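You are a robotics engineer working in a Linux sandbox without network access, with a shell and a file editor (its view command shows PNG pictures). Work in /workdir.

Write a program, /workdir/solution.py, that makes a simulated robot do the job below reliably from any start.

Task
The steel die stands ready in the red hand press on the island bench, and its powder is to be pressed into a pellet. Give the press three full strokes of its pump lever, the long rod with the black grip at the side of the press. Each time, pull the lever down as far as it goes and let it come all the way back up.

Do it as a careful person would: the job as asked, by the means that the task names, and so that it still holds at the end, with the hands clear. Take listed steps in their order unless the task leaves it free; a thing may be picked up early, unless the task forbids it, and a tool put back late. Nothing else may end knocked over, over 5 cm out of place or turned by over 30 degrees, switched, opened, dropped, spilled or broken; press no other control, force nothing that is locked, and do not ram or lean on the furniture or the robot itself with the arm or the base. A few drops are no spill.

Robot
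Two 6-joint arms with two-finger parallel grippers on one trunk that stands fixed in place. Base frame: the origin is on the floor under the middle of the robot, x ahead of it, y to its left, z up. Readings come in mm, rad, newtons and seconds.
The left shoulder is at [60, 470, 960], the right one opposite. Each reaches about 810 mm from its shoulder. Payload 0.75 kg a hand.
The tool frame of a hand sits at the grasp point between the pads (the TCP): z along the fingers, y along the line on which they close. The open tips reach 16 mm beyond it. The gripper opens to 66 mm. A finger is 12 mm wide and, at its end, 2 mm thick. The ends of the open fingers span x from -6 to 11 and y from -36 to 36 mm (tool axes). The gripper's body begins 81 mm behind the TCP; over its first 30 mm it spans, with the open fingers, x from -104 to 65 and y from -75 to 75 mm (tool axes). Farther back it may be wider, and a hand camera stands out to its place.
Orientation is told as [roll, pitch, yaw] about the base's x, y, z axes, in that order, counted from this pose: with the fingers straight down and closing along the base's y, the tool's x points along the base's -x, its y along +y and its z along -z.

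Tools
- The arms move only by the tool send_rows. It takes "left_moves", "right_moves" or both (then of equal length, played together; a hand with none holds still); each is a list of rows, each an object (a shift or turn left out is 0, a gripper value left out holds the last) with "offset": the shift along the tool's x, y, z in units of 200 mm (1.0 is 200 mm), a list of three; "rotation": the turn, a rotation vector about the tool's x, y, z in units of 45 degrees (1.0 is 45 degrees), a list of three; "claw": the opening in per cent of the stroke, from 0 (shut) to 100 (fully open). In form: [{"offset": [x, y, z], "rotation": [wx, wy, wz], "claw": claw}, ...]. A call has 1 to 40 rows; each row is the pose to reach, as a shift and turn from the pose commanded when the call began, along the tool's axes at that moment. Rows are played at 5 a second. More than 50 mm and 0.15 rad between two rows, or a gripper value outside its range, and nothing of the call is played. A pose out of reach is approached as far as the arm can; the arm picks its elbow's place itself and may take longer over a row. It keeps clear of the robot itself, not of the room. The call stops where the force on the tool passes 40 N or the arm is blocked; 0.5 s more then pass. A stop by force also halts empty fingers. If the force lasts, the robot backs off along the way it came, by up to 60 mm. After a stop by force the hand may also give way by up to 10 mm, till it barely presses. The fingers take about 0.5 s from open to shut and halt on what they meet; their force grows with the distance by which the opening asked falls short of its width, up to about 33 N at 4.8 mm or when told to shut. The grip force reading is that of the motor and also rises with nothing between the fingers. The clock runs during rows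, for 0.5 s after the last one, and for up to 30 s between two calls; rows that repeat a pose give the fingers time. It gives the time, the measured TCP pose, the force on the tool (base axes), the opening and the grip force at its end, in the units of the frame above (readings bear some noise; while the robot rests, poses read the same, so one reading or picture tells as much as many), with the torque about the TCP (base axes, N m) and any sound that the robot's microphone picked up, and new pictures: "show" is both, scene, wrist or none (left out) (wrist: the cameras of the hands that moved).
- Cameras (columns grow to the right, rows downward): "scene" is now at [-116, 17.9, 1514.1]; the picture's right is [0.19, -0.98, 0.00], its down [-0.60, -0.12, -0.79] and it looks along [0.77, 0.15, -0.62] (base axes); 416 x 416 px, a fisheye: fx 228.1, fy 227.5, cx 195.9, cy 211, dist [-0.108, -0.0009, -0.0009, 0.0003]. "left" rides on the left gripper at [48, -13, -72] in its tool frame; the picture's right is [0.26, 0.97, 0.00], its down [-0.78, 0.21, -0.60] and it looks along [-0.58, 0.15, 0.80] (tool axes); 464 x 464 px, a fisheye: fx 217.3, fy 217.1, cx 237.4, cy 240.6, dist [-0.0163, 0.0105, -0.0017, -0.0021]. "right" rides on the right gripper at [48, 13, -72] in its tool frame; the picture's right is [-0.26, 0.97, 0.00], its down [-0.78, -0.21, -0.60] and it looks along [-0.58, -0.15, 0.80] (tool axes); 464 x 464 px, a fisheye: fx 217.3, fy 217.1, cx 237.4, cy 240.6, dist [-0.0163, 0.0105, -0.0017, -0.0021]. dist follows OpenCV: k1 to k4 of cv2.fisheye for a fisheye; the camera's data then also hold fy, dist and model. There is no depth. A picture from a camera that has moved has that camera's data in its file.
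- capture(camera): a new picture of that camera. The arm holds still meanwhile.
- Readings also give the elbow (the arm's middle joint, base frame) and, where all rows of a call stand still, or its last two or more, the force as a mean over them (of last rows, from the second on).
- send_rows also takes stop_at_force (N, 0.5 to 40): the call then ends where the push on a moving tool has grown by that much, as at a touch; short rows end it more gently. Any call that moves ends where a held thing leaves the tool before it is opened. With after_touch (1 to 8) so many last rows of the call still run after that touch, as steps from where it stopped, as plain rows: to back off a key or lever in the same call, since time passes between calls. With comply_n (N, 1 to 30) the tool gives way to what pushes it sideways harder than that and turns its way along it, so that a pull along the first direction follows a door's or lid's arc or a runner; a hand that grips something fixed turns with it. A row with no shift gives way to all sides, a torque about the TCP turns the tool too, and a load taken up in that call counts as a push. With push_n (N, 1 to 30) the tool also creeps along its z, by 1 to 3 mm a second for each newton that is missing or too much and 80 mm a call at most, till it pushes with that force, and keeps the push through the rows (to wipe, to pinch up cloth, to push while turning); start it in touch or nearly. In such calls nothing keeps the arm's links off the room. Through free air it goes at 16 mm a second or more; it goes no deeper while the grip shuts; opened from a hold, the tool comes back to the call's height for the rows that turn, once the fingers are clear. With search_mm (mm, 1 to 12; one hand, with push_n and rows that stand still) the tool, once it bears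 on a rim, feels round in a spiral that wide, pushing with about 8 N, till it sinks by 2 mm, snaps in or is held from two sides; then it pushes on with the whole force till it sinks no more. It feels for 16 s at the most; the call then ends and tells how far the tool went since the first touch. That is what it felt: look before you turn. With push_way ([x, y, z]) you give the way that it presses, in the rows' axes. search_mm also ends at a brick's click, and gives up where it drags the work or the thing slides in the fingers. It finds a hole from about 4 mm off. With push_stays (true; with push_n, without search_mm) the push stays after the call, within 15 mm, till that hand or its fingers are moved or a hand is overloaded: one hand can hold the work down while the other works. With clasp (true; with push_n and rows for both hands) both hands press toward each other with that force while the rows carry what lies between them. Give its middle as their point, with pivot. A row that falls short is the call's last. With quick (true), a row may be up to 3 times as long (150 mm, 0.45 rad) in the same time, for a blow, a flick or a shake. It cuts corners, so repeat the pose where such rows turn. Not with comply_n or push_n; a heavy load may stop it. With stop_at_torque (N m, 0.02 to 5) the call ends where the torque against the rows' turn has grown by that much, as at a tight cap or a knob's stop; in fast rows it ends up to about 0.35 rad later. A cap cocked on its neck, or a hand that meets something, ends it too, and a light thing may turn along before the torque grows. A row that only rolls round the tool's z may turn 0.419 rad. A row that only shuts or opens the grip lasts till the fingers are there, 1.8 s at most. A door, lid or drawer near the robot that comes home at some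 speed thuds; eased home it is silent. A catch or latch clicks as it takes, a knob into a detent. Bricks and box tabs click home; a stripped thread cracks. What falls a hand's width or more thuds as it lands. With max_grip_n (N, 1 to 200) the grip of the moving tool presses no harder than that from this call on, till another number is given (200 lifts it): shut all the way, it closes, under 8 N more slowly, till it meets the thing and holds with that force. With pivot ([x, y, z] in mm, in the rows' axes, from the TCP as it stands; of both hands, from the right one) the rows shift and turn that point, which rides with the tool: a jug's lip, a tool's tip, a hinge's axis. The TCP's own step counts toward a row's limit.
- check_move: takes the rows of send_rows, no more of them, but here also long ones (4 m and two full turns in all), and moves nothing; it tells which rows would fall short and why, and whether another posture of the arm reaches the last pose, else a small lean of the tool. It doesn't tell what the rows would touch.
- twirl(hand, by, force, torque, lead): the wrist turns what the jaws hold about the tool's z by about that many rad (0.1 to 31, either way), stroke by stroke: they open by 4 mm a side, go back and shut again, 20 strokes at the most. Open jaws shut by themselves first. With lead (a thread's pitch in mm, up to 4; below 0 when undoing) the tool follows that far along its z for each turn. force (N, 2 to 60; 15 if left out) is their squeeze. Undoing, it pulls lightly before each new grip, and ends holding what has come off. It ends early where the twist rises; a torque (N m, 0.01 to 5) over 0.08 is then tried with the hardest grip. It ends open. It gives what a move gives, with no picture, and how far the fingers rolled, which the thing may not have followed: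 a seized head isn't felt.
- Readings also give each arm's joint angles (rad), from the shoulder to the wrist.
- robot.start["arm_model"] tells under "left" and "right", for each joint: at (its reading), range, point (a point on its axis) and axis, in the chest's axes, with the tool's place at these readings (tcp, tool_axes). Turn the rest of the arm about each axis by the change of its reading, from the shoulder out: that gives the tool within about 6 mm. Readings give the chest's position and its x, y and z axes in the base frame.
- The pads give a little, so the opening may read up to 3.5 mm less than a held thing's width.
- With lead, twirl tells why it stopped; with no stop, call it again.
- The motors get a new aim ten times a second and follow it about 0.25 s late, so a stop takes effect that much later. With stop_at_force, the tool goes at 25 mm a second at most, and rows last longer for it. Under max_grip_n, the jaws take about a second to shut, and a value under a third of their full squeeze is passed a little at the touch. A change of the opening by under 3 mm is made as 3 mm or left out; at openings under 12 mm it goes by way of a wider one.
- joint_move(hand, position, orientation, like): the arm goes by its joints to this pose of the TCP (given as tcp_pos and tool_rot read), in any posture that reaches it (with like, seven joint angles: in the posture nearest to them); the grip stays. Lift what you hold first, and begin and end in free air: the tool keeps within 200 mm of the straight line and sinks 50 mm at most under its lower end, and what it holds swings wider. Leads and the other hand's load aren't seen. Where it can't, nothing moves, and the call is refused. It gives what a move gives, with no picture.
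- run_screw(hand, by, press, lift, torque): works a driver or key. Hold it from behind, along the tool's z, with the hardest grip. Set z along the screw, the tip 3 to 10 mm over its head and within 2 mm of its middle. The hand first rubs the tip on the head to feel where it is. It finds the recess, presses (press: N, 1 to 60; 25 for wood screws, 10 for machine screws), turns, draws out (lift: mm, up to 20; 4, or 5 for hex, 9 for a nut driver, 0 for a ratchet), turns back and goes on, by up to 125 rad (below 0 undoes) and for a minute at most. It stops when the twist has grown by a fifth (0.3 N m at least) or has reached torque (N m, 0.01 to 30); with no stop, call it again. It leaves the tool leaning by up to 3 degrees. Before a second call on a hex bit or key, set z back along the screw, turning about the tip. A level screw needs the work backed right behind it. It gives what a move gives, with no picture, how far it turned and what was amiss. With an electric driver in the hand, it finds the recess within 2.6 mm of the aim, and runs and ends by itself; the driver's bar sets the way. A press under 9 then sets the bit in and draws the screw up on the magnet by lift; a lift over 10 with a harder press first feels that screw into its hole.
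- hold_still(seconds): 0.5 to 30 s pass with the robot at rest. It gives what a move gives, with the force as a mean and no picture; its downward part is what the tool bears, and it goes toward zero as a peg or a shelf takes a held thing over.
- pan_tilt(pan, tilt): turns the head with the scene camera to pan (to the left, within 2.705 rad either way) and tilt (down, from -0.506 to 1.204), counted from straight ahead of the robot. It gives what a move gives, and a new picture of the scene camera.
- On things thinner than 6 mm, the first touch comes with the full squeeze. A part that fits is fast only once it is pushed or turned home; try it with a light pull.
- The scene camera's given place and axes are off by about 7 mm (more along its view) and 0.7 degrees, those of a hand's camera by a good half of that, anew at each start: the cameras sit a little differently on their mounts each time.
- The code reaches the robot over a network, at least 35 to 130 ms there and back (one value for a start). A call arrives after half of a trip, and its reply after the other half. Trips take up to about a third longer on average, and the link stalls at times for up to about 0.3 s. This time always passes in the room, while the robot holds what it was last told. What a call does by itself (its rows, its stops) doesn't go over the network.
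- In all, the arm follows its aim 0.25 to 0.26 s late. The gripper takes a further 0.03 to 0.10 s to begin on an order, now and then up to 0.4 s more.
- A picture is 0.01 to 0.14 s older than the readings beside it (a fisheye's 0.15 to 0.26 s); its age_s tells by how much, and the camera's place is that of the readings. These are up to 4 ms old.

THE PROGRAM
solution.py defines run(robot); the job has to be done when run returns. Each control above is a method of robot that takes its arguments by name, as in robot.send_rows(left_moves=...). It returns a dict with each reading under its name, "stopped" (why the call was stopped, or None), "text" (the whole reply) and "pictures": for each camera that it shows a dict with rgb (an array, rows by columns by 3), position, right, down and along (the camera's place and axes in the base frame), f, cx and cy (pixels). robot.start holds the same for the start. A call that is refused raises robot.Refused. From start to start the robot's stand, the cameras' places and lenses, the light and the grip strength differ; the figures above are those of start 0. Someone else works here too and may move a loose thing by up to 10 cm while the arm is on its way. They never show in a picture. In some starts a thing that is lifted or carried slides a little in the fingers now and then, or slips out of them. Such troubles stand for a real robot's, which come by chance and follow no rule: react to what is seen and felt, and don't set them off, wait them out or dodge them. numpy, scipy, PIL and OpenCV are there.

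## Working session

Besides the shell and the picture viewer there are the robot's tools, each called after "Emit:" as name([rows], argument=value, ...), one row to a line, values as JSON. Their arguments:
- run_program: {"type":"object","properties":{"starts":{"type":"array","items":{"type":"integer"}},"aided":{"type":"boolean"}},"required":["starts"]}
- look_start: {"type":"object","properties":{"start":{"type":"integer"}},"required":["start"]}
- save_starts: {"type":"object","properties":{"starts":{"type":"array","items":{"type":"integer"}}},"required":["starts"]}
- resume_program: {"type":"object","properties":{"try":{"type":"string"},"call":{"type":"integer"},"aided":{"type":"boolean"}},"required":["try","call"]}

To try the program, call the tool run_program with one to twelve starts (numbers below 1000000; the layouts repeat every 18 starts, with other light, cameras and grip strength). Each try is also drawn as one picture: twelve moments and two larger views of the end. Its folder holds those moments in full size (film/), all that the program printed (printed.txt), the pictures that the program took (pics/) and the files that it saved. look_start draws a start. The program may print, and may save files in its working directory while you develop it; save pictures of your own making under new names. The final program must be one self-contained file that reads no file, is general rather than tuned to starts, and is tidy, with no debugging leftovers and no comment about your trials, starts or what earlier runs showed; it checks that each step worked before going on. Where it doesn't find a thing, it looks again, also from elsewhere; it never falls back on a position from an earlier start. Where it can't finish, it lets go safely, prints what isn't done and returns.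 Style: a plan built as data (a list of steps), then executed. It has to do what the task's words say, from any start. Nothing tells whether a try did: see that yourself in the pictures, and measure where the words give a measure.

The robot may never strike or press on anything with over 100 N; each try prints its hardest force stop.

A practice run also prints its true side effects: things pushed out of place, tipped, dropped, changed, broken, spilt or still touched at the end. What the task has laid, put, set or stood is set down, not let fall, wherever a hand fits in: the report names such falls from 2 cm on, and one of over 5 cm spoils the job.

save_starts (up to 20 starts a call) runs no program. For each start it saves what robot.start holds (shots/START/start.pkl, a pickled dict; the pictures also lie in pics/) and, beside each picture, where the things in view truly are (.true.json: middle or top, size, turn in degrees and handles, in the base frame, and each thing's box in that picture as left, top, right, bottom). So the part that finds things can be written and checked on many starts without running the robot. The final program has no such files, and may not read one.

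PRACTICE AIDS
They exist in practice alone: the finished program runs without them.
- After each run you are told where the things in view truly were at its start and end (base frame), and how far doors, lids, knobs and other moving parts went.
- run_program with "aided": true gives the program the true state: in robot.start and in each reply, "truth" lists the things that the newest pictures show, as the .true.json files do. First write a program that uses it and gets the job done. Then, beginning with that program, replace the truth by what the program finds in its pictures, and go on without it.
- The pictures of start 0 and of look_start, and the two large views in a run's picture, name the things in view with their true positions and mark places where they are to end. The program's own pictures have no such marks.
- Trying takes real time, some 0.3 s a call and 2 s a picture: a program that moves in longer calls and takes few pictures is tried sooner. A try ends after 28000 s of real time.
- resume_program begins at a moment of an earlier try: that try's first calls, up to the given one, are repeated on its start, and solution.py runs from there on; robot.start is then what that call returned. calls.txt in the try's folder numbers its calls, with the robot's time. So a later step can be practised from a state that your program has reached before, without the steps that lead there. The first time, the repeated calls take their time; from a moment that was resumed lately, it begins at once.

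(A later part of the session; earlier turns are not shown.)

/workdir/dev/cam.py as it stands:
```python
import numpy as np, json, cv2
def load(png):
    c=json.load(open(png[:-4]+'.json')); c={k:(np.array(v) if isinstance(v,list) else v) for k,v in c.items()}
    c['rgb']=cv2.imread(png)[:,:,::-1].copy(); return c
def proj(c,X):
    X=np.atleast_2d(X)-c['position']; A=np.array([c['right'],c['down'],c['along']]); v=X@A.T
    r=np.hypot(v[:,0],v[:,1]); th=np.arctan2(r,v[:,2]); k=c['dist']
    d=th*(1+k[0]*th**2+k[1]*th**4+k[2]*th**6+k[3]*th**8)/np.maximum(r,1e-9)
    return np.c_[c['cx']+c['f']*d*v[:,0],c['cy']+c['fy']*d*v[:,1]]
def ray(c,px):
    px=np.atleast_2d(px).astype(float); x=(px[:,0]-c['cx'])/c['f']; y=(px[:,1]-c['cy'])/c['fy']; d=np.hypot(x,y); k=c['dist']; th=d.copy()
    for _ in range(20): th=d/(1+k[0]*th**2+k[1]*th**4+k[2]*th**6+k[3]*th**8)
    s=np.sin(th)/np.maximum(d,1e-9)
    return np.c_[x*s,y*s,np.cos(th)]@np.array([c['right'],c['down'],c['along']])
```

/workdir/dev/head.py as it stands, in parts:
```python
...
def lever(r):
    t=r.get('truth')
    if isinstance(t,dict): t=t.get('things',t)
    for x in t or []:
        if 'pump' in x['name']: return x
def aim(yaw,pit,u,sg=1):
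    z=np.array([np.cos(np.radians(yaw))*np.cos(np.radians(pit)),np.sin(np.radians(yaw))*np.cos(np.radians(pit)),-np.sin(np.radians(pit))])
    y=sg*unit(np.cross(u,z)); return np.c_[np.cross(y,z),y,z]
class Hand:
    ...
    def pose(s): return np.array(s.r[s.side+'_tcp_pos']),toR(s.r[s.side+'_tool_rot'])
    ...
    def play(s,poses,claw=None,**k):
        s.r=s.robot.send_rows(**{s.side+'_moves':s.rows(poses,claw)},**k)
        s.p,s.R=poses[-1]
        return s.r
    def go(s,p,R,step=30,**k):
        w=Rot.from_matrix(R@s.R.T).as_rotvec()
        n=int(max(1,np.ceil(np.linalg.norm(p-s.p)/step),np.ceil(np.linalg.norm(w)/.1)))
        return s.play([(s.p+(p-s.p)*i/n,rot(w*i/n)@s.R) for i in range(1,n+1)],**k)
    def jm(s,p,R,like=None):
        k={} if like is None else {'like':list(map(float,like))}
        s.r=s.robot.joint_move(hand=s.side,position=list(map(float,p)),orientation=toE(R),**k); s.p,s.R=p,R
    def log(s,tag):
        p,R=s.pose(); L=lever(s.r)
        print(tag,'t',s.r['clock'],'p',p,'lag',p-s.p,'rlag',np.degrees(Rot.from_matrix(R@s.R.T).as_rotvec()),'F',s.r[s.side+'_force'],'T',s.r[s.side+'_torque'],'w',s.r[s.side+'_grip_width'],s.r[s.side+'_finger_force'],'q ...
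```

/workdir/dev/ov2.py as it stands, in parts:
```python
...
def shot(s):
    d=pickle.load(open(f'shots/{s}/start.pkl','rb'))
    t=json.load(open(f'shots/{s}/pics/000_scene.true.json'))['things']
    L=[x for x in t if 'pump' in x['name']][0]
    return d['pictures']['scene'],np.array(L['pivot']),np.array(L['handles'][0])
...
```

View /workdir/dev/ov.png

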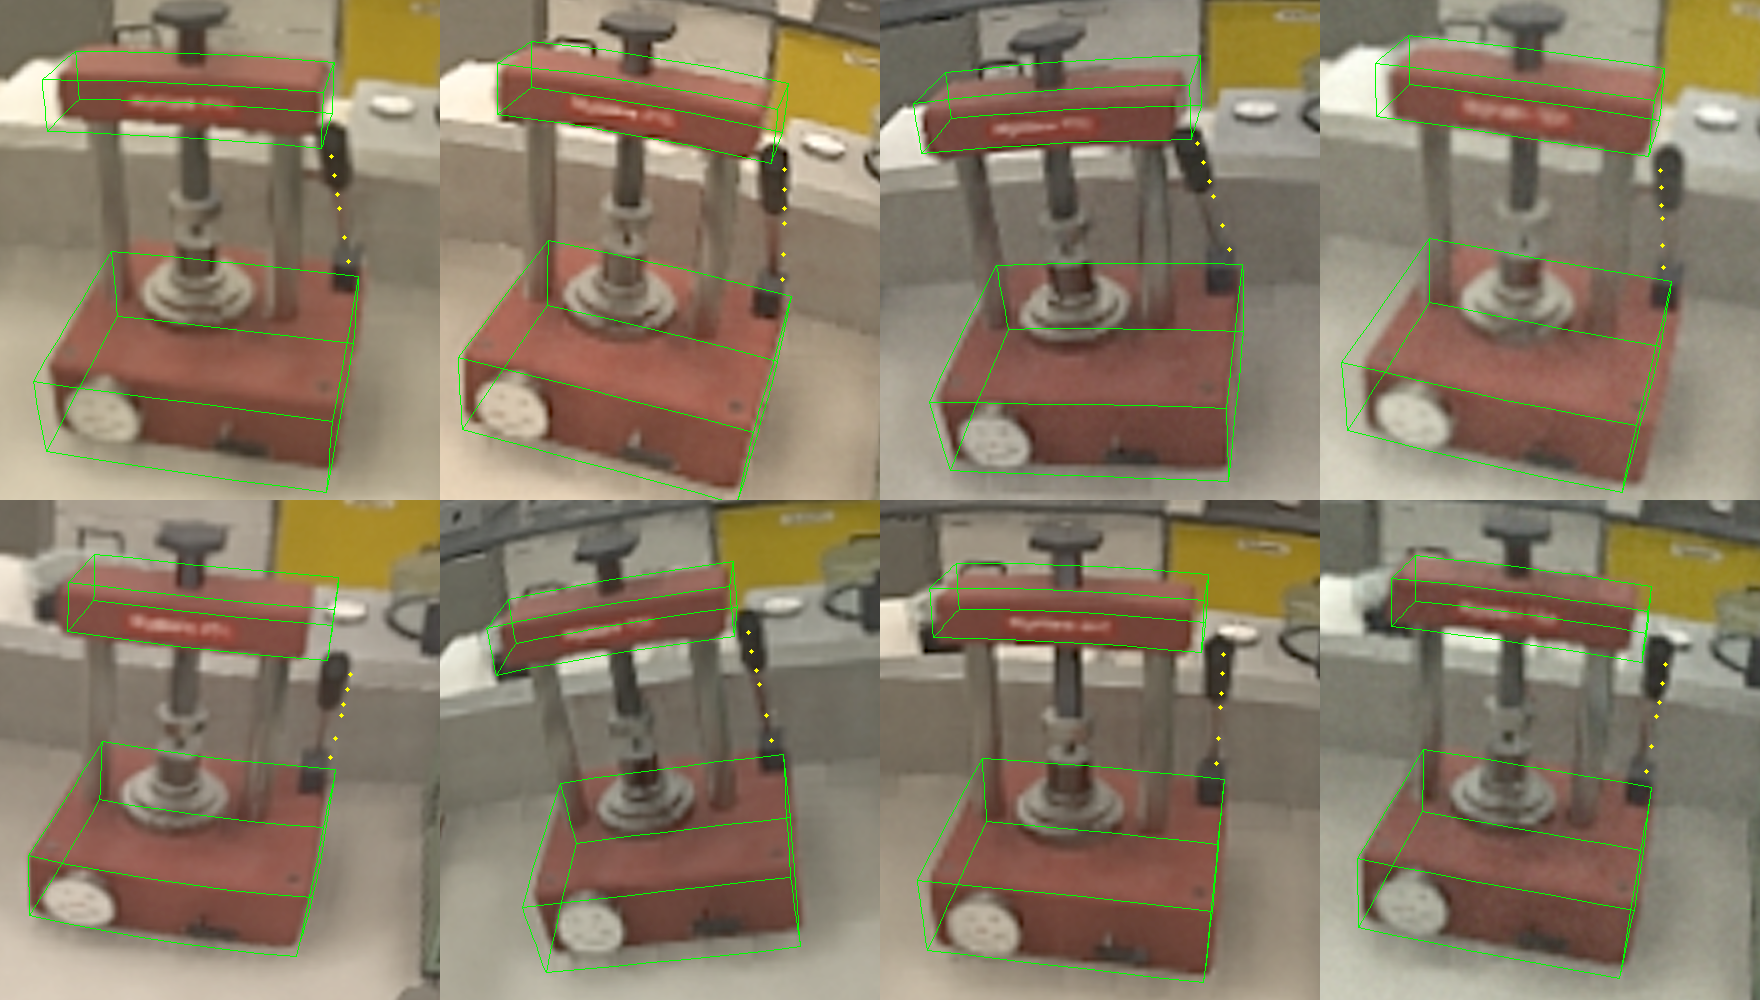

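```bash
cd /workdir; cat > dev/fit.py <<'EOF'
import sys,pickle; sys.path.insert(0,'dev')
from cam import *
from scipy.ndimage import map_coordinates, gaussian_filter
from scipy.optimize import least_squares
from scipy.spatial import ConvexHull
from scipy.spatial.transform import Rotation as Rot
import itertools
def unit(v): v=np.asarray(v,float); return v/np.linalg.norm(v,axis=-1,keepdims=True)
def rot(v): return Rot.from_rotvec(v).as_matrix()
def boxpts(lo,hi): return np.array(list(itertools.product(*zip(lo,hi))),float)
def cyl(a,b,r,n=48):
    u=unit(b-a); e=unit(np.cross(u,[0,1,0.])); f=np.cross(u,e); t=np.linspace(0,2*np.pi,n,endpoint=False)[:,None]
    ring=r*(np.cos(t)*e+np.sin(t)*f); return np.vstack([a+ring,b+ring])
def redness(rgb):
    f=rgb.astype(float); return (f[...,0]-f[...,1])/(f.sum(-1)+30)
def outline(c,V,gap=2.):
    d=unit(V-c['position']); m=unit(d.mean(0)); e=unit(np.cross(m,c['right'])); f=np.cross(m,e)
    h=ConvexHull(np.c_[d@e,d@f]/(d@m)[:,None]).vertices
    px=proj(c,V); mid=proj(c,V.mean(0))[0]; I=[];J=[];T=[]
    ends=np.c_[h,np.roll(h,-1)]; L=np.linalg.norm(px[ends[:,0]]-px[ends[:,1]],axis=1); S=np.r_[0,np.cumsum(L)]
    s=np.arange(gap/2,S[-1],gap); k=np.searchsorted(S,s)-1; T=(s-S[k])/L[k]; I,J=ends[k].T
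    W=np.zeros((len(s),len(V))); W[np.arange(len(s)),I]=1-T; W[np.arange(len(s)),J]=T
    X=W@V; p=proj(c,X); t=unit(proj(c,X+.01*(V[J]-V[I]))-p); n=np.c_[t[:,1],-t[:,0]]
    n*=np.sign(((p-mid)*n).sum(1))[:,None]
    return W,p,n
def edges(M,p,n,reach,least):
    s=np.arange(-reach-1,reach+1.01,.25)
    q=p[:,None]+s[None,:,None]*n[:,None]
    v=map_coordinates(M,[q[...,1],q[...,0]],order=1,mode='nearest')
    g=v[:,:-8]-v[:,8:]; s=s[4:-4]
    k=np.argmax(g*np.exp(-.5*(s/reach)**2),1); top=g[np.arange(len(p)),k]
    w=np.maximum(g-.6*top[:,None],0)*(np.abs(s-s[k][:,None])<=1.5)
    off=(w*s).sum(1)/np.maximum(w.sum(1),1e-9)
    return p+off[:,None]*n, top>least
EOF
cat > dev/cal1.py <<'EOF'
from fit import *
from ov2 import shot
np.set_printoptions(precision=1,suppress=True,linewidth=200)
S=[shot(s) for s in range(18)]
M=[gaussian_filter(redness(c['rgb']),.6) for c,_,_ in S]
D=[-gaussian_filter(c['rgb'].astype(float).mean(-1),.5) for c,_,_ in S]
# geometry relative to the pivot
g0=np.array([480,60,900,720,340,990, 560,95,1210,640,325,1260.])-np.tile([675,70,1035],4)
g0=np.r_[g0,245,345,12,43.3,0]
def solids(g,P):
    a=np.radians(g[15]);u=np.array([-np.cos(a),0,np.sin(a)]);n=np.array([np.sin(a),0,np.cos(a)])
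    return [boxpts(P+g[0:3],P+g[3:6]),boxpts(P+g[6:9],P+g[9:12]),cyl(P+g[12]*u+g[16]*n,P+g[13]*u+g[16]*n,g[14],24)]
def cam(c,e):
    R=rot(np.radians(e[3:])); d=dict(c); d['position']=c['position']+e[:3]
    for k in ('right','down','along'): d[k]=R@c[k]
    return d
x=np.r_[g0,np.zeros(18*6)]
for reach in (7,5,3,2,2):
    obs=[]
    for i,(c,P,G) in enumerate(S):
        cc=cam(c,x[17+6*i:23+6*i]); o=[]
        for j,V in enumerate(solids(x,P)):
            W,p,n=outline(cc,V); q,ok=edges(M[i] if j<2 else D[i],p,n,reach,.04 if j<2 else 20)
            if j==2 and reach>4: ok[:]=False
            o.append((W[ok],q[ok],n[ok]))
        obs.append(o)
    def res(x):
        r=[]
        for i,(c,P,G) in enumerate(S):
            e=x[17+6*i:23+6*i]; cc=cam(c,e)
            for V,(W,q,n) in zip(solids(x,P),obs[i]):
                if len(q): d=((proj(cc,W@V)-q)*n).sum(1); r.append(np.sign(d)*np.sqrt(np.log1p((d/.5)**2))*.5)
            r.append(e/np.array([5,5,5,.5,.5,.5]))
        r.append((x[:17]-g0)/np.r_[[30]*14,5,.3,.1])
        return np.concatenate(r)
    x=least_squares(res,x,max_nfev=8).x
    print(reach,x[:12]+np.tile([675,70,1035],4),x[12:17])
print(x[17:].reshape(-1,6)); print(x[:12])
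EOF
cd dev; ln -sfn ../shots shots; ln -sfn ../runs runs; time python3 cal1.py
```

```text
7 [ 489.7   56.3  908.5  724.5  329.9  990.3  576.1  102.6 1203.8  651.7  327.3 1248. ] [245.  345.   12.   43.3  -0. ]
5 [ 488.9   56.4  909.5  722.8  329.6  991.4  574.7  102.7 1204.5  651.3  327.6 1248. ] [245.  345.   12.   43.3  -0. ]
3 [ 478.2   53.2  917.7  708.3  322.3  998.5  560.3   98.8 1209.3  636.5  319.6 1251.5] [251.7 340.1  10.8  43.5   0. ]
2 [ 478.8   53.2  917.1  709.   322.5  998.   560.5   98.8 1209.2  636.7  319.7 1251.4] [251.1 341.1  10.8  43.5   0. ]
2 [ 478.7   53.2  917.2  708.9  322.5  998.   560.3   98.8 1209.3  636.4  319.6 1251.5] [250.8 340.9  10.8  43.5   0. ]
[[ -5.4  -0.8  -1.1  -0.6   0.5   0.3]
 [ -4.1   1.8  -0.1  -0.2   0.1   0.5]
 [  0.3   2.8  -4.9  -0.4   0.7   0.1]
 [ -0.3  -2.1   0.5  -0.5  -0.   -0.3]
 [ -0.5  -1.8   1.4   0.   -0.1  -0.4]
 [ -3.9   2.3   1.8  -0.1  -0.4   0.1]
 [ -6.5  -1.4   4.7  -0.4  -0.1  -0.4]
 [ -8.2  -5.    3.1  -0.3   0.1  -0.4]
 [ -0.1  -2.7   8.8   0.1  -0.8  -0.1]
 [  1.7   0.7  -5.8   0.5  -0.1   0.2]
 [  3.7  -4.3  -3.8   0.1  -0.   -0.8]
 [  4.4  -5.   -5.9  -0.4   0.4  -0.3]
 [ -4.7   1.8   2.3  -0.3   0.5  -0.2]
 [ -3.4   1.2   1.5  -0.4   0.3   0.1]
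 [  3.4  -2.   -0.4   0.2  -0.1  -0.2]
 [ 11.3  -3.1 -10.5   0.2   0.1  -0.3]
 [  1.2  -2.7   3.4   0.3  -0.2  -0.2]
 [  5.8   2.1  -1.2   0.1  -0.1   0.2]]
[-196.3  -16.8 -117.8   33.9  252.5  -37.  -114.7   28.8  174.3  -38.6  249.6  216.5]
real	0m25.067s
user	0m28.245s
sys	0m0.436s
```

```bash
cd /workdir/dev; cat > cal2.py <<'EOF'
from fit import *
np.set_printoptions(precision=2,suppress=True,linewidth=200)
C=[load(f'runs/003_start0/pics/00{i}_left.png') for i in (3,4,5,6,7)]
D=[-gaussian_filter(c['rgb'].astype(float).mean(-1),.5) for c in C]
ends=[((253,105),(250,161)),((259,103),(257,173)),((267,108),(265,199)),((275,113),(276,237)),((281,119),(284,265))]
def tri(px):
    A=np.zeros((3,3));b=np.zeros(3)
    for c,p in zip(C,px):
        d=ray(c,p)[0];Q=np.eye(3)-np.outer(d,d);A+=Q;b+=Q@c['position']
    return np.linalg.solve(A,b)
x=np.r_[tri([e[0] for e in ends]),tri([e[1] for e in ends]),12]
print(x)
for reach in (10,6,3,2,2):
    obs=[]
    for c,M in zip(C,D):
        W,p,n=outline(c,cyl(x[:3],x[3:6],x[6])); q,ok=edges(M,p,n,reach,20); obs.append((W[ok],q[ok],n[ok]))
    def res(x): return np.concatenate([((proj(c,W@cyl(x[:3],x[3:6],x[6]))-q)*n).sum(1) for c,(W,q,n) in zip(C,obs)])
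    s=least_squares(res,x,loss='cauchy',f_scale=.7); x=s.x
    print(x,np.linalg.norm(x[3:6]-x[:3]),unit(x[3:6]-x[:3]),np.median(np.abs(s.fun)))
EOF
python3 cal2.py
```

```text
[ 449.45  108.19 1186.9   442.12   96.12 1245.85   12.  ]
[ 484.94   96.94 1185.95  449.07   93.03 1253.41   10.49] 76.50321348541974 [-0.47 -0.05  0.88] 0.8875303838328332
[ 504.05   90.48 1185.07  448.58   92.93 1254.68   10.74] 89.03932392460636 [-0.62  0.03  0.78] 0.9907476827089158
[ 508.09   89.22 1184.84  450.18   92.81 1253.2    10.86] 89.6641534309608 [-0.65  0.04  0.76] 0.6861847128817704
[ 509.03   88.98 1184.77  451.21   92.6  1252.72   10.92] 89.29562375204854 [-0.65  0.04  0.76] 0.5037697192554965
[ 507.36   89.44 1184.91  450.25   93.17 1251.03   10.76] 87.45333099232614 [-0.65  0.04  0.76] 0.5580831890322875
```

```bash
cd /workdir; cat > dev/vision.py <<'EOF'
import itertools
import cv2
import numpy as np
from scipy.ndimage import gaussian_filter, map_coordinates
from scipy.optimize import least_squares
from scipy.spatial import ConvexHull
from scipy.spatial.transform import Rotation

UP = np.array([0.0, 0.0, 1.0])
PRESS_BOXES = [((-196, -17, -118), (34, 252, -37)), ((-115, 29, 174), (-39, 250, 216))]
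LEVER_SLOPE = np.radians(43.4)
GRIP_REACH, GRIP_LENGTH, GRIP_RADIUS = 296.0, 90.0, 11.0


def unit(v):
    v = np.asarray(v, float)
    return v / np.linalg.norm(v, axis=-1, keepdims=True)


def turn(vector):
    return Rotation.from_rotvec(vector).as_matrix()


def camera_axes(picture):
    return np.array([picture["right"], picture["down"], picture["along"]], float)


def lens(picture, angle):
    k = picture["dist"]
    return 1 + k[0] * angle**2 + k[1] * angle**4 + k[2] * angle**6 + k[3] * angle**8


def project(picture, points):
    v = (np.atleast_2d(points) - picture["position"]) @ camera_axes(picture).T
    side = np.maximum(np.hypot(v[:, 0], v[:, 1]), 1e-9)
    angle = np.arctan2(side, v[:, 2])
    flat = v[:, :2] * (angle * lens(picture, angle) / side)[:, None]
    return flat * [picture["f"], picture["fy"]] + [picture["cx"], picture["cy"]]


def sight(picture, pixel):
    flat = (np.asarray(pixel, float) - [picture["cx"], picture["cy"]]) / [picture["f"], picture["fy"]]
    angle = side = max(np.hypot(*flat), 1e-9)
    for _ in range(20):
        angle = min(side / lens(picture, angle), 1.7)
    return unit(np.r_[flat * np.sin(angle) / side, np.cos(angle)] @ camera_axes(picture))


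def outline(picture, solids, gap=2.0):
    points, pixels, normals = [], [], []
    for corners in solids:
        rays = unit(corners - picture["position"])
        ahead = unit(rays.mean(0))
        first = unit(np.cross(ahead, picture["right"]))
        hull = ConvexHull(np.c_[rays @ first, rays @ np.cross(ahead, first)] / (rays @ ahead)[:, None]).vertices
        ring = corners[np.r_[hull, hull[0]]]
        run = np.r_[0, np.cumsum(np.linalg.norm(np.diff(project(picture, ring), axis=0), axis=1))]
        at = np.arange(gap / 2, run[-1] - 0.1, gap)
        here, beside = (np.column_stack([np.interp(at + d, run, axis) for axis in ring.T]) for d in (0, 0.1))
        pixel = project(picture, here)
        normal = unit(project(picture, beside) - pixel) @ [[0, -1], [1, 0]]
        normal *= np.sign(((pixel - pixel.mean(0)) * normal).sum(1))[:, None]
        points.append(here), pixels.append(pixel), normals.append(normal)
    return np.vstack(points), np.vstack(pixels), np.vstack(normals)


def best_shift(field, pixels, normals, span, full):
    pad = span + 8
    padded = np.pad(field, pad, mode="edge")
    limit = np.array(field.shape[::-1]) - 1

    def patch(pixel):
        x, y = np.clip(np.rint(pixel), 0, limit).astype(int) + pad
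        return padded[y - span:y + span + 1, x - span:x + span + 1]

    score = sum(np.clip((patch(p - 3 * n) - patch(p + 3 * n)) / full, -1, 1) for p, n in zip(pixels, normals))
    row, column = np.unravel_index(np.argmax(score), score.shape)
    return score[row, column] / len(pixels), np.array([column, row]) - span


def nearest_edges(field, pixels, normals, span, least):
    steps = np.arange(-span - 1, span + 1.01, 0.25)
    line = pixels[:, None] + steps[None, :, None] * normals[:, None]
    values = map_coordinates(field, [line[..., 1], line[..., 0]], order=1, mode="nearest")
    drop, steps = values[:, :-8] - values[:, 8:], steps[4:-4]
    peak = np.argmax(drop * np.exp(-0.5 * (steps / span) ** 2), axis=1)
    height = drop[np.arange(len(peak)), peak]
    weight = np.maximum(drop - 0.6 * height[:, None], 0) * (np.abs(steps - steps[peak][:, None]) <= 1.5)
    return (weight * steps).sum(1) / np.maximum(weight.sum(1), 1e-9), height > least


def fit_shape(picture, field, solids, guesses, span, tilt, full):
    """Pose of a known shape whose inside is high in `field`."""
    def placed(place, axes):
        return [place + corners @ axes.T for corners in solids]

    best = None
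    for place, axes in guesses:
        _, pixels, normals = outline(picture, placed(place, axes), 4.0)
        score, shift = best_shift(field, pixels, normals, span, full)
        if best is None or score > best[0]:
            way = sight(picture, project(picture, place)[0] + shift)
            best = score, picture["position"] + way * np.linalg.norm(place - picture["position"]), axes
    _, place, axes = best
    guessed = axes
    for reach in (7, 5, 4, 3, 2, 2):
        points, pixels, normals = outline(picture, placed(place, axes))
        offsets, found = nearest_edges(field, pixels, normals, reach, full / 4)
        if found.sum() < 12:
            return place, axes, 0.0

        def misfit(x):
            moved = place + x[:3] + (points[found] - place) @ turn(x[3:]).T
            gaps = ((project(picture, moved) - pixels[found]) * normals[found]).sum(1) - offsets[found]
            swing = Rotation.from_matrix(turn(x[3:]) @ axes @ guessed.T).as_rotvec()
            return np.r_[np.sign(gaps) * np.sqrt(np.log1p((gaps / (reach / 3)) ** 2)), swing / tilt]

        x = least_squares(misfit, np.zeros(6), x_scale=[1, 1, 1, 0.01, 0.01, 0.01], max_nfev=15).x
        place, axes = place + x[:3], turn(x[3:]) @ axes
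    _, pixels, normals = outline(picture, placed(place, axes))
    offsets, found = nearest_edges(field, pixels, normals, 2, full / 4)
    return place, axes, float(np.mean(found & (np.abs(offsets) < 1.2)))


def redness(picture):
    rgb = gaussian_filter(picture["rgb"].astype(float), (0.6, 0.6, 0))
    total = rgb.sum(2)
    lit = rgb[total > 200]
    if len(lit):
        cast = np.median(lit / lit.mean(1, keepdims=True), axis=0)
        rgb = rgb / cast
    red, green, blue = np.moveaxis(rgb, 2, 0)
    return (red - green - np.abs(green - blue)) / (total + 30)


def darkness(picture):
    return -gaussian_filter(picture["rgb"].astype(float).mean(2), 0.6)


def find_press(picture):
    field = redness(picture)
    count, _, stats, middles = cv2.connectedComponentsWithStats((field > 0.08).astype(np.uint8))
    blobs = sorted(range(1, count), key=lambda i: -stats[i, cv2.CC_STAT_AREA])[:3]
    solids = [np.array(list(itertools.product(*zip(*box))), float) for box in PRESS_BOXES]
    fits = []
    for blob in blobs:
        if stats[blob, cv2.CC_STAT_AREA] < 200:
            continue
        way = sight(picture, middles[blob])
        guesses = [(picture["position"] + way * distance - turn(yaw * UP) @ solids[0].mean(0), turn(yaw * UP))
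                   for distance in np.geomspace(650, 1350, 12) for yaw in np.radians([-30, -15, 0, 15, 30])]
        fits.append(fit_shape(picture, field, solids, guesses, 12, np.array([0.003, 0.003, 0.3]), 0.12))
    return max(fits, key=lambda fit: fit[2]) if fits else None


def find_grip(picture, middle, along, doubt):
    angles = np.linspace(0, 2 * np.pi, 48, endpoint=False)
    rim = GRIP_RADIUS * np.c_[np.cos(angles), np.sin(angles), 0 * angles]
    solid = np.vstack([rim + UP * GRIP_LENGTH / 2, rim - UP * GRIP_LENGTH / 2])
    side = unit(np.cross(along, UP))
    axes = np.c_[side, np.cross(along, side), along]
    way, distance = unit(middle - picture["position"]), np.linalg.norm(middle - picture["position"])
    guesses = [(middle + way * deeper, turn(way * roll) @ axes)
               for deeper in np.linspace(-doubt, doubt, 7) for roll in (-0.12, 0, 0.12)]
    span = int(picture["f"] * np.arctan(doubt / distance))
    place, axes, share = fit_shape(picture, darkness(picture), [solid], guesses, span, np.full(3, 0.08), 40.0)
    return place, axes[:, 2], share
EOF
cat > dev/t_press.py <<'EOF'
import sys,pickle,json,time,glob; sys.path.insert(0,'dev')
from vision import *
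from cam import load
np.set_printoptions(precision=1,suppress=True,linewidth=200)
for s in range(18):
    d=pickle.load(open(f'shots/{s}/start.pkl','rb'))
    L=[x for x in json.load(open(f'shots/{s}/pics/000_scene.true.json'))['things'] if 'pump' in x['name']][0]
    t=time.time(); p,R,sh=find_press(d['pictures']['scene'])
    u=R@[-np.cos(LEVER_SLOPE),0,np.sin(LEVER_SLOPE)]
    print(s,p-L['pivot'],p+288.6*u-L['handles'][0],np.degrees(Rotation.from_matrix(R).as_rotvec()),round(sh,2),round(time.time()-t,1))
P=np.array([675,70,1035.]);u=unit([-210,0,198])
np.set_printoptions(precision=2)
for i in (3,4,5,6,7):
    c=load(f'runs/003_start0/pics/00{i}_left.png'); t=time.time()
    print(find_grip(c,P+296*u,u,50),time.time()-t)
EOF
python3 dev/t_press.py
```

```text
0 [13.7  0.9  6.3] [14.3  3.3  6.9] [ 0.3  0.1 -0.9] 0.83 0.6
1 [ 6.4 -8.1  1.2] [ 7.  -4.6  1.9] [ 0.2  0.1 -1.1] 0.85 0.6
2 [ 8.5 -0.7 15.1] [ 8.7 -0.5 15.2] [ 0.1 -0.  -0.2] 0.81 0.6
3 [ 1.6 10.6 -0.4] [2.3 9.7 0.3] [ 0.3  0.1 -0.1] 0.83 0.6
4 [ 1.4  8.9 -3.2] [ 2.   6.7 -2.6] [0.  0.1 0.6] 0.82 0.6
5 [ 2.8 -3.  -9. ] [ 3.9 -1.9 -7.9] [ 0.   0.2 -0.3] 0.84 0.6
6 [ 8.9 11.2 -6.8] [ 9.9  9.3 -5.8] [0.2 0.2 0.4] 0.82 0.6
7 [13.6 14.8 -3. ] [14.3 13.7 -2.3] [0.1 0.1 0.2] 0.83 0.6
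8 [ -5.8   3.1 -20.9] [ -4.8   3.  -19.9] [-0.   0.2  0. ] 0.87 0.6
9 [-2.6 -8.2  3.9] [-1.5 -6.8  5. ] [-0.3  0.2 -0.1] 0.81 0.6
10 [-3.1 16.6  3.8] [-2.5 11.3  4.4] [-0.   0.1  1.5] 0.82 0.6
11 [-3.  10.9 13. ] [-2.7 13.  13.3] [ 0.1 -0.  -0.6] 0.84 0.6
12 [13.9  5.   2.8] [14.   4.4  3. ] [ 0.1 -0.   0.1] 0.87 0.6
13 [9.4 1.3 3. ] [9.6 1.7 3.2] [ 0.2 -0.  -0.3] 0.86 0.6
14 [-3.3  2.7 -0.7] [-2.9  2.7 -0.4] [-0.1  0.   0.1] 0.86 0.6
15 [-15.4   4.9  15.3] [-14.8   4.6  15.9] [-0.1  0.1  0.2] 0.82 0.6
16 [-0.6  3.9 -6.8] [-0.   2.2 -6.3] [-0.1  0.1  0.5] 0.83 0.6
17 [-7.2 -5.5  0.6] [-6.9 -4.   0.9] [-0.   0.  -0.4] 0.88 0.6
(array([ 466.07,   91.03, 1212.05]), array([-0.65,  0.03,  0.76]), 1.0) 0.106109619140625
(array([ 475.24,   92.87, 1211.77]), array([-0.65,  0.03,  0.76]), 1.0) 0.1299152374267578
(array([ 479.87,   91.67, 1215.13]), array([-0.65,  0.04,  0.76]), 1.0) 0.1384892463684082
(array([ 479.91,   91.82, 1218.05]), array([-0.66,  0.05,  0.75]), 0.9753086419753086) 0.20081090927124023
(array([ 482.14,   90.21, 1218.44]), array([-0.66,  0.05,  0.75]), 0.9896373056994818) 0.28676652908325195
```

```bash
cd /workdir; cat dev/vision.py dev/head.py > solution.py; cat >> solution.py <<'EOF'
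def run(robot):
    P,A,sh=find_press(robot.start['pictures']['scene']); print('press',P,sh,lever(robot.start))
    u=A@[-np.cos(LEVER_SLOPE),0,np.sin(LEVER_SLOPE)]; a=-A[:,1]; G=P+GRIP_REACH*u; uu=u
    h=Hand(robot,'left')
    R=aim(-25,10,u)
    h.jm(G-150*R[:,2],R,like=[1,.1,0,1.5,-1.5,.6,1.]); h.log('pre')
    pic=robot.capture(camera='left')['pictures']['left']
    G,uu,sh=find_grip(pic,G,u,55); print('grip',G,uu,sh)
    for d in (70,30,-5):
        p,Rm=h.pose()
        Rw=aim(-25,10,uu)
        h.go(h.p+(G-d*Rw[:,2])-p,Rw@Rm.T@h.R); h.log(f'pre{d}')
        pic=robot.capture(camera='left')['pictures']['left']
        G,uu,sh=find_grip(pic,G,uu,20); p,Rm=h.pose(); print('grip',G,uu,sh,'in tool',Rm.T@(G-p),Rm.T@uu)
    h.play([(h.p,h.R)]*2,claw=0,show='wrist'); h.log('shut')
    p0,R0_=h.p,h.R; m0,_=h.pose(); Pv=G-GRIP_REACH*u
    def at(th): T=rot(a*np.radians(th)); return Pv+T@(p0-Pv),T@R0_
    def ang():
        v=h.pose()[0]-Pv; w=m0-Pv
        return np.degrees(np.arctan2(np.cross(w,v)@a,w@v)), np.linalg.norm(v)-np.linalg.norm(w)
    last=0
    for th in (3,6,10,15,20,25,28,31,33,35,37,39,41,43):
        h.play([at(t) for t in np.linspace(last,th,3)[1:]],show='wrist' if th in(15,31,39) else 'none'); last=th
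        print(th,'ang %.1f rad %.1f'%ang(),end=' '); h.log('dn')
        if h.r['stopped']: print(h.r['text']); break
    robot.capture(camera='scene')
    for th in (35,30,20,10,5,2,0,-2,-4):
        h.play([at(t) for t in np.linspace(last,th,4)[1:]]); last=th
        print(th,'ang %.1f rad %.1f'%ang(),end=' '); h.log('up')
    h.play([at(0)]); h.log('zero')
    h.play([at(0)]*3,claw=100,show='wrist'); h.log('open')
    G,uu,sh=find_grip(h.r['pictures']['left'],G,uu,20); p,Rm=h.pose(); print('grip',G,uu,sh,'in tool',Rm.T@(G-p),Rm.T@uu)
    h.go(h.p-150*h.R[:,2],h.R,show='both'); h.log('back')
EOF
```

```text
(no output)
```

Emit:
run_program(starts=[0], aided=true)

```text
start 0: the program crashed; ended at 4 s after 5 calls; force stops 0; side effects: none; picture: runs/004_start0/film.png
truly, at the start (base frame, mm): pellet press pump handle middle [519.0, 70.0, 1182.0], turned to -0.0 degrees (shut 0.0, open 30.0); ball mill start button middle [458.0, -462.0, 986.0], slid to -0.0 (shut 0.0, open 3.0); ball mill time dial middle [450.0, -400.0, 984.0], turned to -0.0 degrees (shut 0.0, open 100.0); powder vial middle [360.0, -530.0, 930.0], turned -90.0 degrees; polished weld mount middle [360.0, 490.0, 909.0], turned -90.0 degrees; hardness tester start button middle [460.0, 585.0, 978.0], slid to -0.0 (shut 0.0, open 3.0); micro spatula middle [360.0, -374.0, 901.0], turned -84.0 degrees; indenter middle [570.0, 670.0, 1198.0], slid to 0.0 (shut 0.0, open 62.0); mill hood middle [612.0, -290.0, 1103.0], turned to -0.0 degrees (shut 0.0, open 80.0); ball mill power switch middle [456.0, -190.0, 987.0], turned to -7.0 degrees (shut -7.0, open 7.0); hardness tester load dial middle [640.0, 585.0, 1290.0], turned to -0.0 degrees (shut 0.0, open 120.0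); stirring rod middle [340.0, 150.0, 903.0], turned -88.0 degrees; pellet die middle [600.0, 210.0, 1056.0], turned 90.0 degrees; pellet press ram middle [600.0, 210.0, 1016.0], slid to -0.0 (shut 0.0, open 12.0); balance pan middle [597.0, -770.0, 993.0], turned -90.0 degrees
truly, at the end (base frame, mm): pellet press pump handle middle [519.0, 70.0, 1182.0], turned to -0.0 degrees (shut 0.0, open 30.0); ball mill start button middle [458.0, -462.0, 986.0], slid to -0.0 (shut 0.0, open 3.0); ball mill time dial middle [450.0, -400.0, 984.0], turned to -0.0 degrees (shut 0.0, open 100.0); powder vial middle [360.0, -530.0, 930.0], turned -90.0 degrees; micro spatula middle [360.0, -374.0, 901.0], turned -84.0 degrees; pellet die middle [600.0, 210.0, 1056.0], turned 90.0 degrees; stirring rod middle [340.0, 150.0, 903.0], turned -88.0 degrees; milling jar middle [360.0, -70.0, 929.0], turned -90.0 degrees; mill hood middle [612.0, -290.0, 1103.0], turned to -0.0 degrees (shut 0.0, open 80.0); ball mill power switch middle [456.0, -190.0, 987.0], turned to -7.0 degrees (shut -7.0, open 7.0); balance pan middle [597.0, -770.0, 993.0], turned -90.0 degrees
truly, parts that move: pellet press pump handle turns from 0 (shut) to 30 (open) degrees: -0 at the start, -0 to -0 on the way, -0 at the end; ball mill start button slides from 0 (shut) to 3 (open) mm: -0 at the start, -0 to -0 on the way, -0 at the end; ball mill time dial turns from 0 (shut) to 100 (open) degrees: -0 at the start, -0 to -0 on the way, -0 at the end; hardness tester start button slides from 0 (shut) to 3 (open) mm: -0 at the start, -0 to -0 on the way, -0 at the end; indenter slides from 0 (shut) to 62 (open) mm: 0 at the start, 0 to 0 on the way, 0 at the end; mill hood turns from 0 (shut) to 80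 (open) degrees: -0 at the start, -0 to -0 on the way, -0 at the end; ball mill power switch turns from -7 (shut) to 7 (open) degrees: -7 at the start, -7 to -7 on the way, -7 at the end; hardness tester load dial turns from 0 (shut) to 120 (open) degrees: -0 at the start, -0 to -0 on the way, -0 at the end
press [ 673.02   65.68 1052.69] 0.0 {'name': 'pellet press pump handle', 'centre': [519.0, 70.0, 1182.0], 'handles': [[465.0, 70.0, 1233.0]], 'moves': 'turns', 'axis': [0.0, -1.0, 0.0], 'pivot': [675.0, 70.0, 1035.0], 'now': -0.0, 'shut_open': [0.0, 30.0]}
pre t 2.6 p [ 325.2  129.8 1279.7] lag [ 1.13  1.69 -2.41] rlag [0.04 0.44 0.52] F [0.1, -0.3, 6.6] T [0.12, 0.23, 0.34] w 66.0 0.0 q [ 1.25 -0.27  0.    1.67 -1.19  0.89  0.69] stop None LEVER (-0.0, [[465.0, 70.0, 1233.0]])
grip [ 465.55   85.47 1215.33] [-0.69  0.08  0.72] 0.0
pre70 t 4.1 p [ 400.5  112.2 1229.5] lag [-1.44 -0.72 -0.4 ] rlag [ 0.33  0.36 -0.01] F [-1.1, -1.4, 6.2] T [0.07, 0.15, 0.37] w 66.0 0.0 q [ 1.03 -0.14  0.    1.71 -1.27  0.61  0.97] stop None LEVER (-0.0, [[465.0, 70.0, 1233.0]])
grip [1018.08  255.39 -205.32] [-0.69  0.08  0.72] 0.0 in tool [1381.23  -92.93  737.69] [-0.64 -0.   -0.77]
Traceback (most recent call last):
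  File "solution.py", line 220, in run
    h.go(h.p+(G-d*Rw[:,2])-p,Rw@Rm.T@h.R); h.log(f'pre{d}')
    ~~~~^^^^^^^^^^^^^^^^^^^^^^^^^^^^^^^^^
  File "solution.py", line 202, in go
    return s.play([(s.p+(p-s.p)*i/n,rot(w*i/n)@s.R) for i in range(1,n+1)],**k)
           ~~~~~~^^^^^^^^^^^^^^^^^^^^^^^^^^^^^^^^^^^^^^^^^^^^^^^^^^^^^^^^^^^^^^
  File "solution.py", line 196, in play
    s.r=s.robot.send_rows(**{s.side+'_moves':s.rows(poses,claw)},**k)
        ~~~~~~~~~~~~~~~~~^^^^^^^^^^^^^^^^^^^^^^^^^^^^^^^^^^^^^^^^^^^^
Refused: the rows must be a list of 1 to 40 entries
```

```bash
cd /workdir; sed -i '/^def unit(v): v=np.asarray/d' dev/head.py solution.py; grep -c "def unit" solution.py
```

```text
1
```

Emit:
run_program(starts=[0], aided=true)

```text
start 0: the program ran to its end; ended at 30 s after 28 calls; force stops 6, the hardest at 40 N; side effects: none; picture: runs/005_start0/film.png
truly, at the start (base frame, mm): pellet press pump handle middle [519.0, 70.0, 1182.0], turned to -0.0 degrees (shut 0.0, open 30.0); ball mill start button middle [458.0, -462.0, 986.0], slid to -0.0 (shut 0.0, open 3.0); ball mill time dial middle [450.0, -400.0, 984.0], turned to -0.0 degrees (shut 0.0, open 100.0); powder vial middle [360.0, -530.0, 930.0], turned -90.0 degrees; polished weld mount middle [360.0, 490.0, 909.0], turned -90.0 degrees; hardness tester start button middle [460.0, 585.0, 978.0], slid to -0.0 (shut 0.0, open 3.0); micro spatula middle [360.0, -374.0, 901.0], turned -84.0 degrees; indenter middle [570.0, 670.0, 1198.0], slid to 0.0 (shut 0.0, open 62.0); mill hood middle [612.0, -290.0, 1103.0], turned to -0.0 degrees (shut 0.0, open 80.0); ball mill power switch middle [456.0, -190.0, 987.0], turned to -7.0 degrees (shut -7.0, open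 7.0); hardness tester load dial middle [640.0, 585.0, 1290.0], turned to -0.0 degrees (shut 0.0, open 120.0); stirring rod middle [340.0, 150.0, 903.0], turned -88.0 degrees; pellet die middle [600.0, 210.0, 1056.0], turned 90.0 degrees; pellet press ram middle [600.0, 210.0, 1016.0], slid to -0.0 (shut 0.0, open 12.0); balance pan middle [597.0, -770.0, 993.0], turned -90.0 degrees
truly, at the end (base frame, mm): pellet press pump handle middle [519.0, 70.0, 1182.0], turned to -0.0 degrees (shut 0.0, open 30.0); ball mill start button middle [458.0, -462.0, 986.0], slid to -0.0 (shut 0.0, open 3.0); ball mill time dial middle [450.0, -400.0, 984.0], turned to -0.0 degrees (shut 0.0, open 100.0); powder vial middle [360.0, -530.0, 930.0], turned -90.0 degrees; micro spatula middle [360.0, -374.0, 901.0], turned -84.0 degrees; stirring rod middle [340.0, 150.0, 903.0], turned -88.0 degrees; pellet die middle [600.0, 210.0, 1058.0], turned 90.0 degrees; pellet press ram middle [600.0, 210.0, 1018.0], slid to 2.4 (shut 0.0, open 12.0); mill hood middle [612.0, -290.0, 1103.0], turned to -0.0 degrees (shut 0.0, open 80.0); ball mill power switch middle [456.0, -190.0, 987.0], turned to -7.0 degrees (shut -7.0, open 7.0); milling jar middle [360.0, -70.0, 929.0], turned -90.0 degrees; balance pan middle [597.0, -770.0, 993.0], turned -90.0 degrees
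truly, parts that move: pellet press pump handle turns from 0 (shut) to 30 (open) degrees: -0 at the start, -0 to 28.7 on the way, -0 at the end; ball mill start button slides from 0 (shut) to 3 (open) mm: -0 at the start, -0 to -0 on the way, -0 at the end; ball mill time dial turns from 0 (shut) to 100 (open) degrees: -0 at the start, -0 to -0 on the way, -0 at the end; hardness tester start button slides from 0 (shut) to 3 (open) mm: -0 at the start, -0 to -0 on the way, -0 at the end; indenter slides from 0 (shut) to 62 (open) mm: 0 at the start, 0 to 0 on the way, 0 at the end; mill hood turns from 0 (shut) to 80 (open) degrees: -0 at the start, -0 to -0 on the way, -0 at the end; ball mill power switch turns from -7 (shut) to 7 (open) degrees: -7 at the start, -7 to -7 on the way, -7 at the end; hardness tester load dial turns from 0 (shut) to 120 (open) degrees: -0 at the start, -0 to -0 on the way, -0 at the end
12] stop None LEVER (-0.0, [[465.0, 70.0, 1233.0]])
2 ang 0.2 rad 2.7 up t 21.5 p [ 484.    88.2 1220.3] lag [ 1.69 -5.78 -4.05] rlag [-0.03  1.43  0.07] F [-1.7, -1.9, 5.2] T [0.02, 0.09, -0.03] w 23.5 32.6 q [ 0.88  0.09  0.    1.49 -1.25  0.46  0.94] stop stopped in row 3 (left hand): the force on the tool passed its limit at 40 N (the readings are from after the stop); the commanded pose is now the measured one LEVER (-0.0, [[465.0, 70.0, 1233.0]])
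0 ang 0.2 rad 3.3 up t 23.0 p [ 483.6   86.9 1220.7] lag [ -5.84  -6.94 -11.01] rlag [ 0.66  2.   -0.13] F [-3.1, 1.1, 2.7] T [-0.22, 0.11, -0.37] w 23.8 33.3 q [ 0.88  0.09  0.    1.45 -1.09  0.48  0.79] stop stopped in row 3 (left hand): the force on the tool passed its limit at 40 N (the readings are from after the stop); the commanded pose is now the measured one LEVER (-0.0, [[465.0, 70.0, 1233.0]])
-2 ang 0.1 rad 3.4 up t 24.5 p [ 483.8   85.1 1221.1] lag [-13.02  -8.6  -17.73] rlag [ 1.42  2.67 -0.56] F [0.2, -1.9, 4.7] T [-0.23, -0.04, -0.27] w 23.8 33.5 q [ 0.88  0.1   0.    1.41 -0.93  0.52  0.64] stop stopped in row 3 (left hand): the force on the tool passed its limit at 40 N (the readings are from after the stop); the commanded pose is now the measured one LEVER (-0.0, [[465.0, 70.0, 1233.0]])
-4 ang 0.1 rad 4.2 up t 25.9 p [ 483.4   83.8 1221.8] lag [-21.04  -9.75 -23.88] rlag [ 2.78  3.24 -1.33] F [-1.0, 0.9, 3.1] T [-0.32, 0.01, -0.31] w 23.8 33.2 q [ 0.87  0.12  0.    1.36 -0.79  0.56  0.5 ] stop stopped in row 3 (left hand): the force on the tool passed its limit at 40 N (the readings are from after the stop); the commanded pose is now the measured one LEVER (-0.0, [[465.0, 70.0, 1233.0]])
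zero t 26.7 p [ 473.4   86.1 1209.5] lag [-16.04  -7.74 -22.21] rlag [ 2.84  2.96 -0.73] F [12.0, -16.0, 9.5] T [-0.02, -0.05, 0.88] w 23.8 33.4 q [ 0.9   0.08  0.    1.49 -1.07  0.5   0.76] stop None LEVER (3.4, [[454.0, 70.0, 1220.0]])
open t 28.1 p [ 470.4   84.  1203.8] lag [-19.04  -9.84 -27.91] rlag [ 3.45  3.39 -1.38] F [6.0, -9.2, 2.8] T [0.18, 0.06, 0.33] w 65.5 0.1 q [ 0.9   0.07  0.    1.51 -1.07  0.5   0.75] stop None LEVER (-0.0, [[465.0, 70.0, 1233.0]])
grip [ 479.02   95.69 1224.27] [-0.66  0.05  0.75] 1.0 in tool [-13.88  20.78  -2.4 ] [-0.63 -0.03 -0.78]
back t 30.2 p [ 338.8  146.5 1238.7] lag [-16.75 -10.58 -16.97] rlag [ 3.49  3.03 -1.79] F [6.3, -10.6, 6.4] T [-0.18, -0.01, -0.37] w 65.5 0.0 q [ 1.15 -0.33  0.    1.83 -1.13  0.75  0.81] stop None LEVER (-0.0, [[465.0, 70.0, 1233.0]])
```

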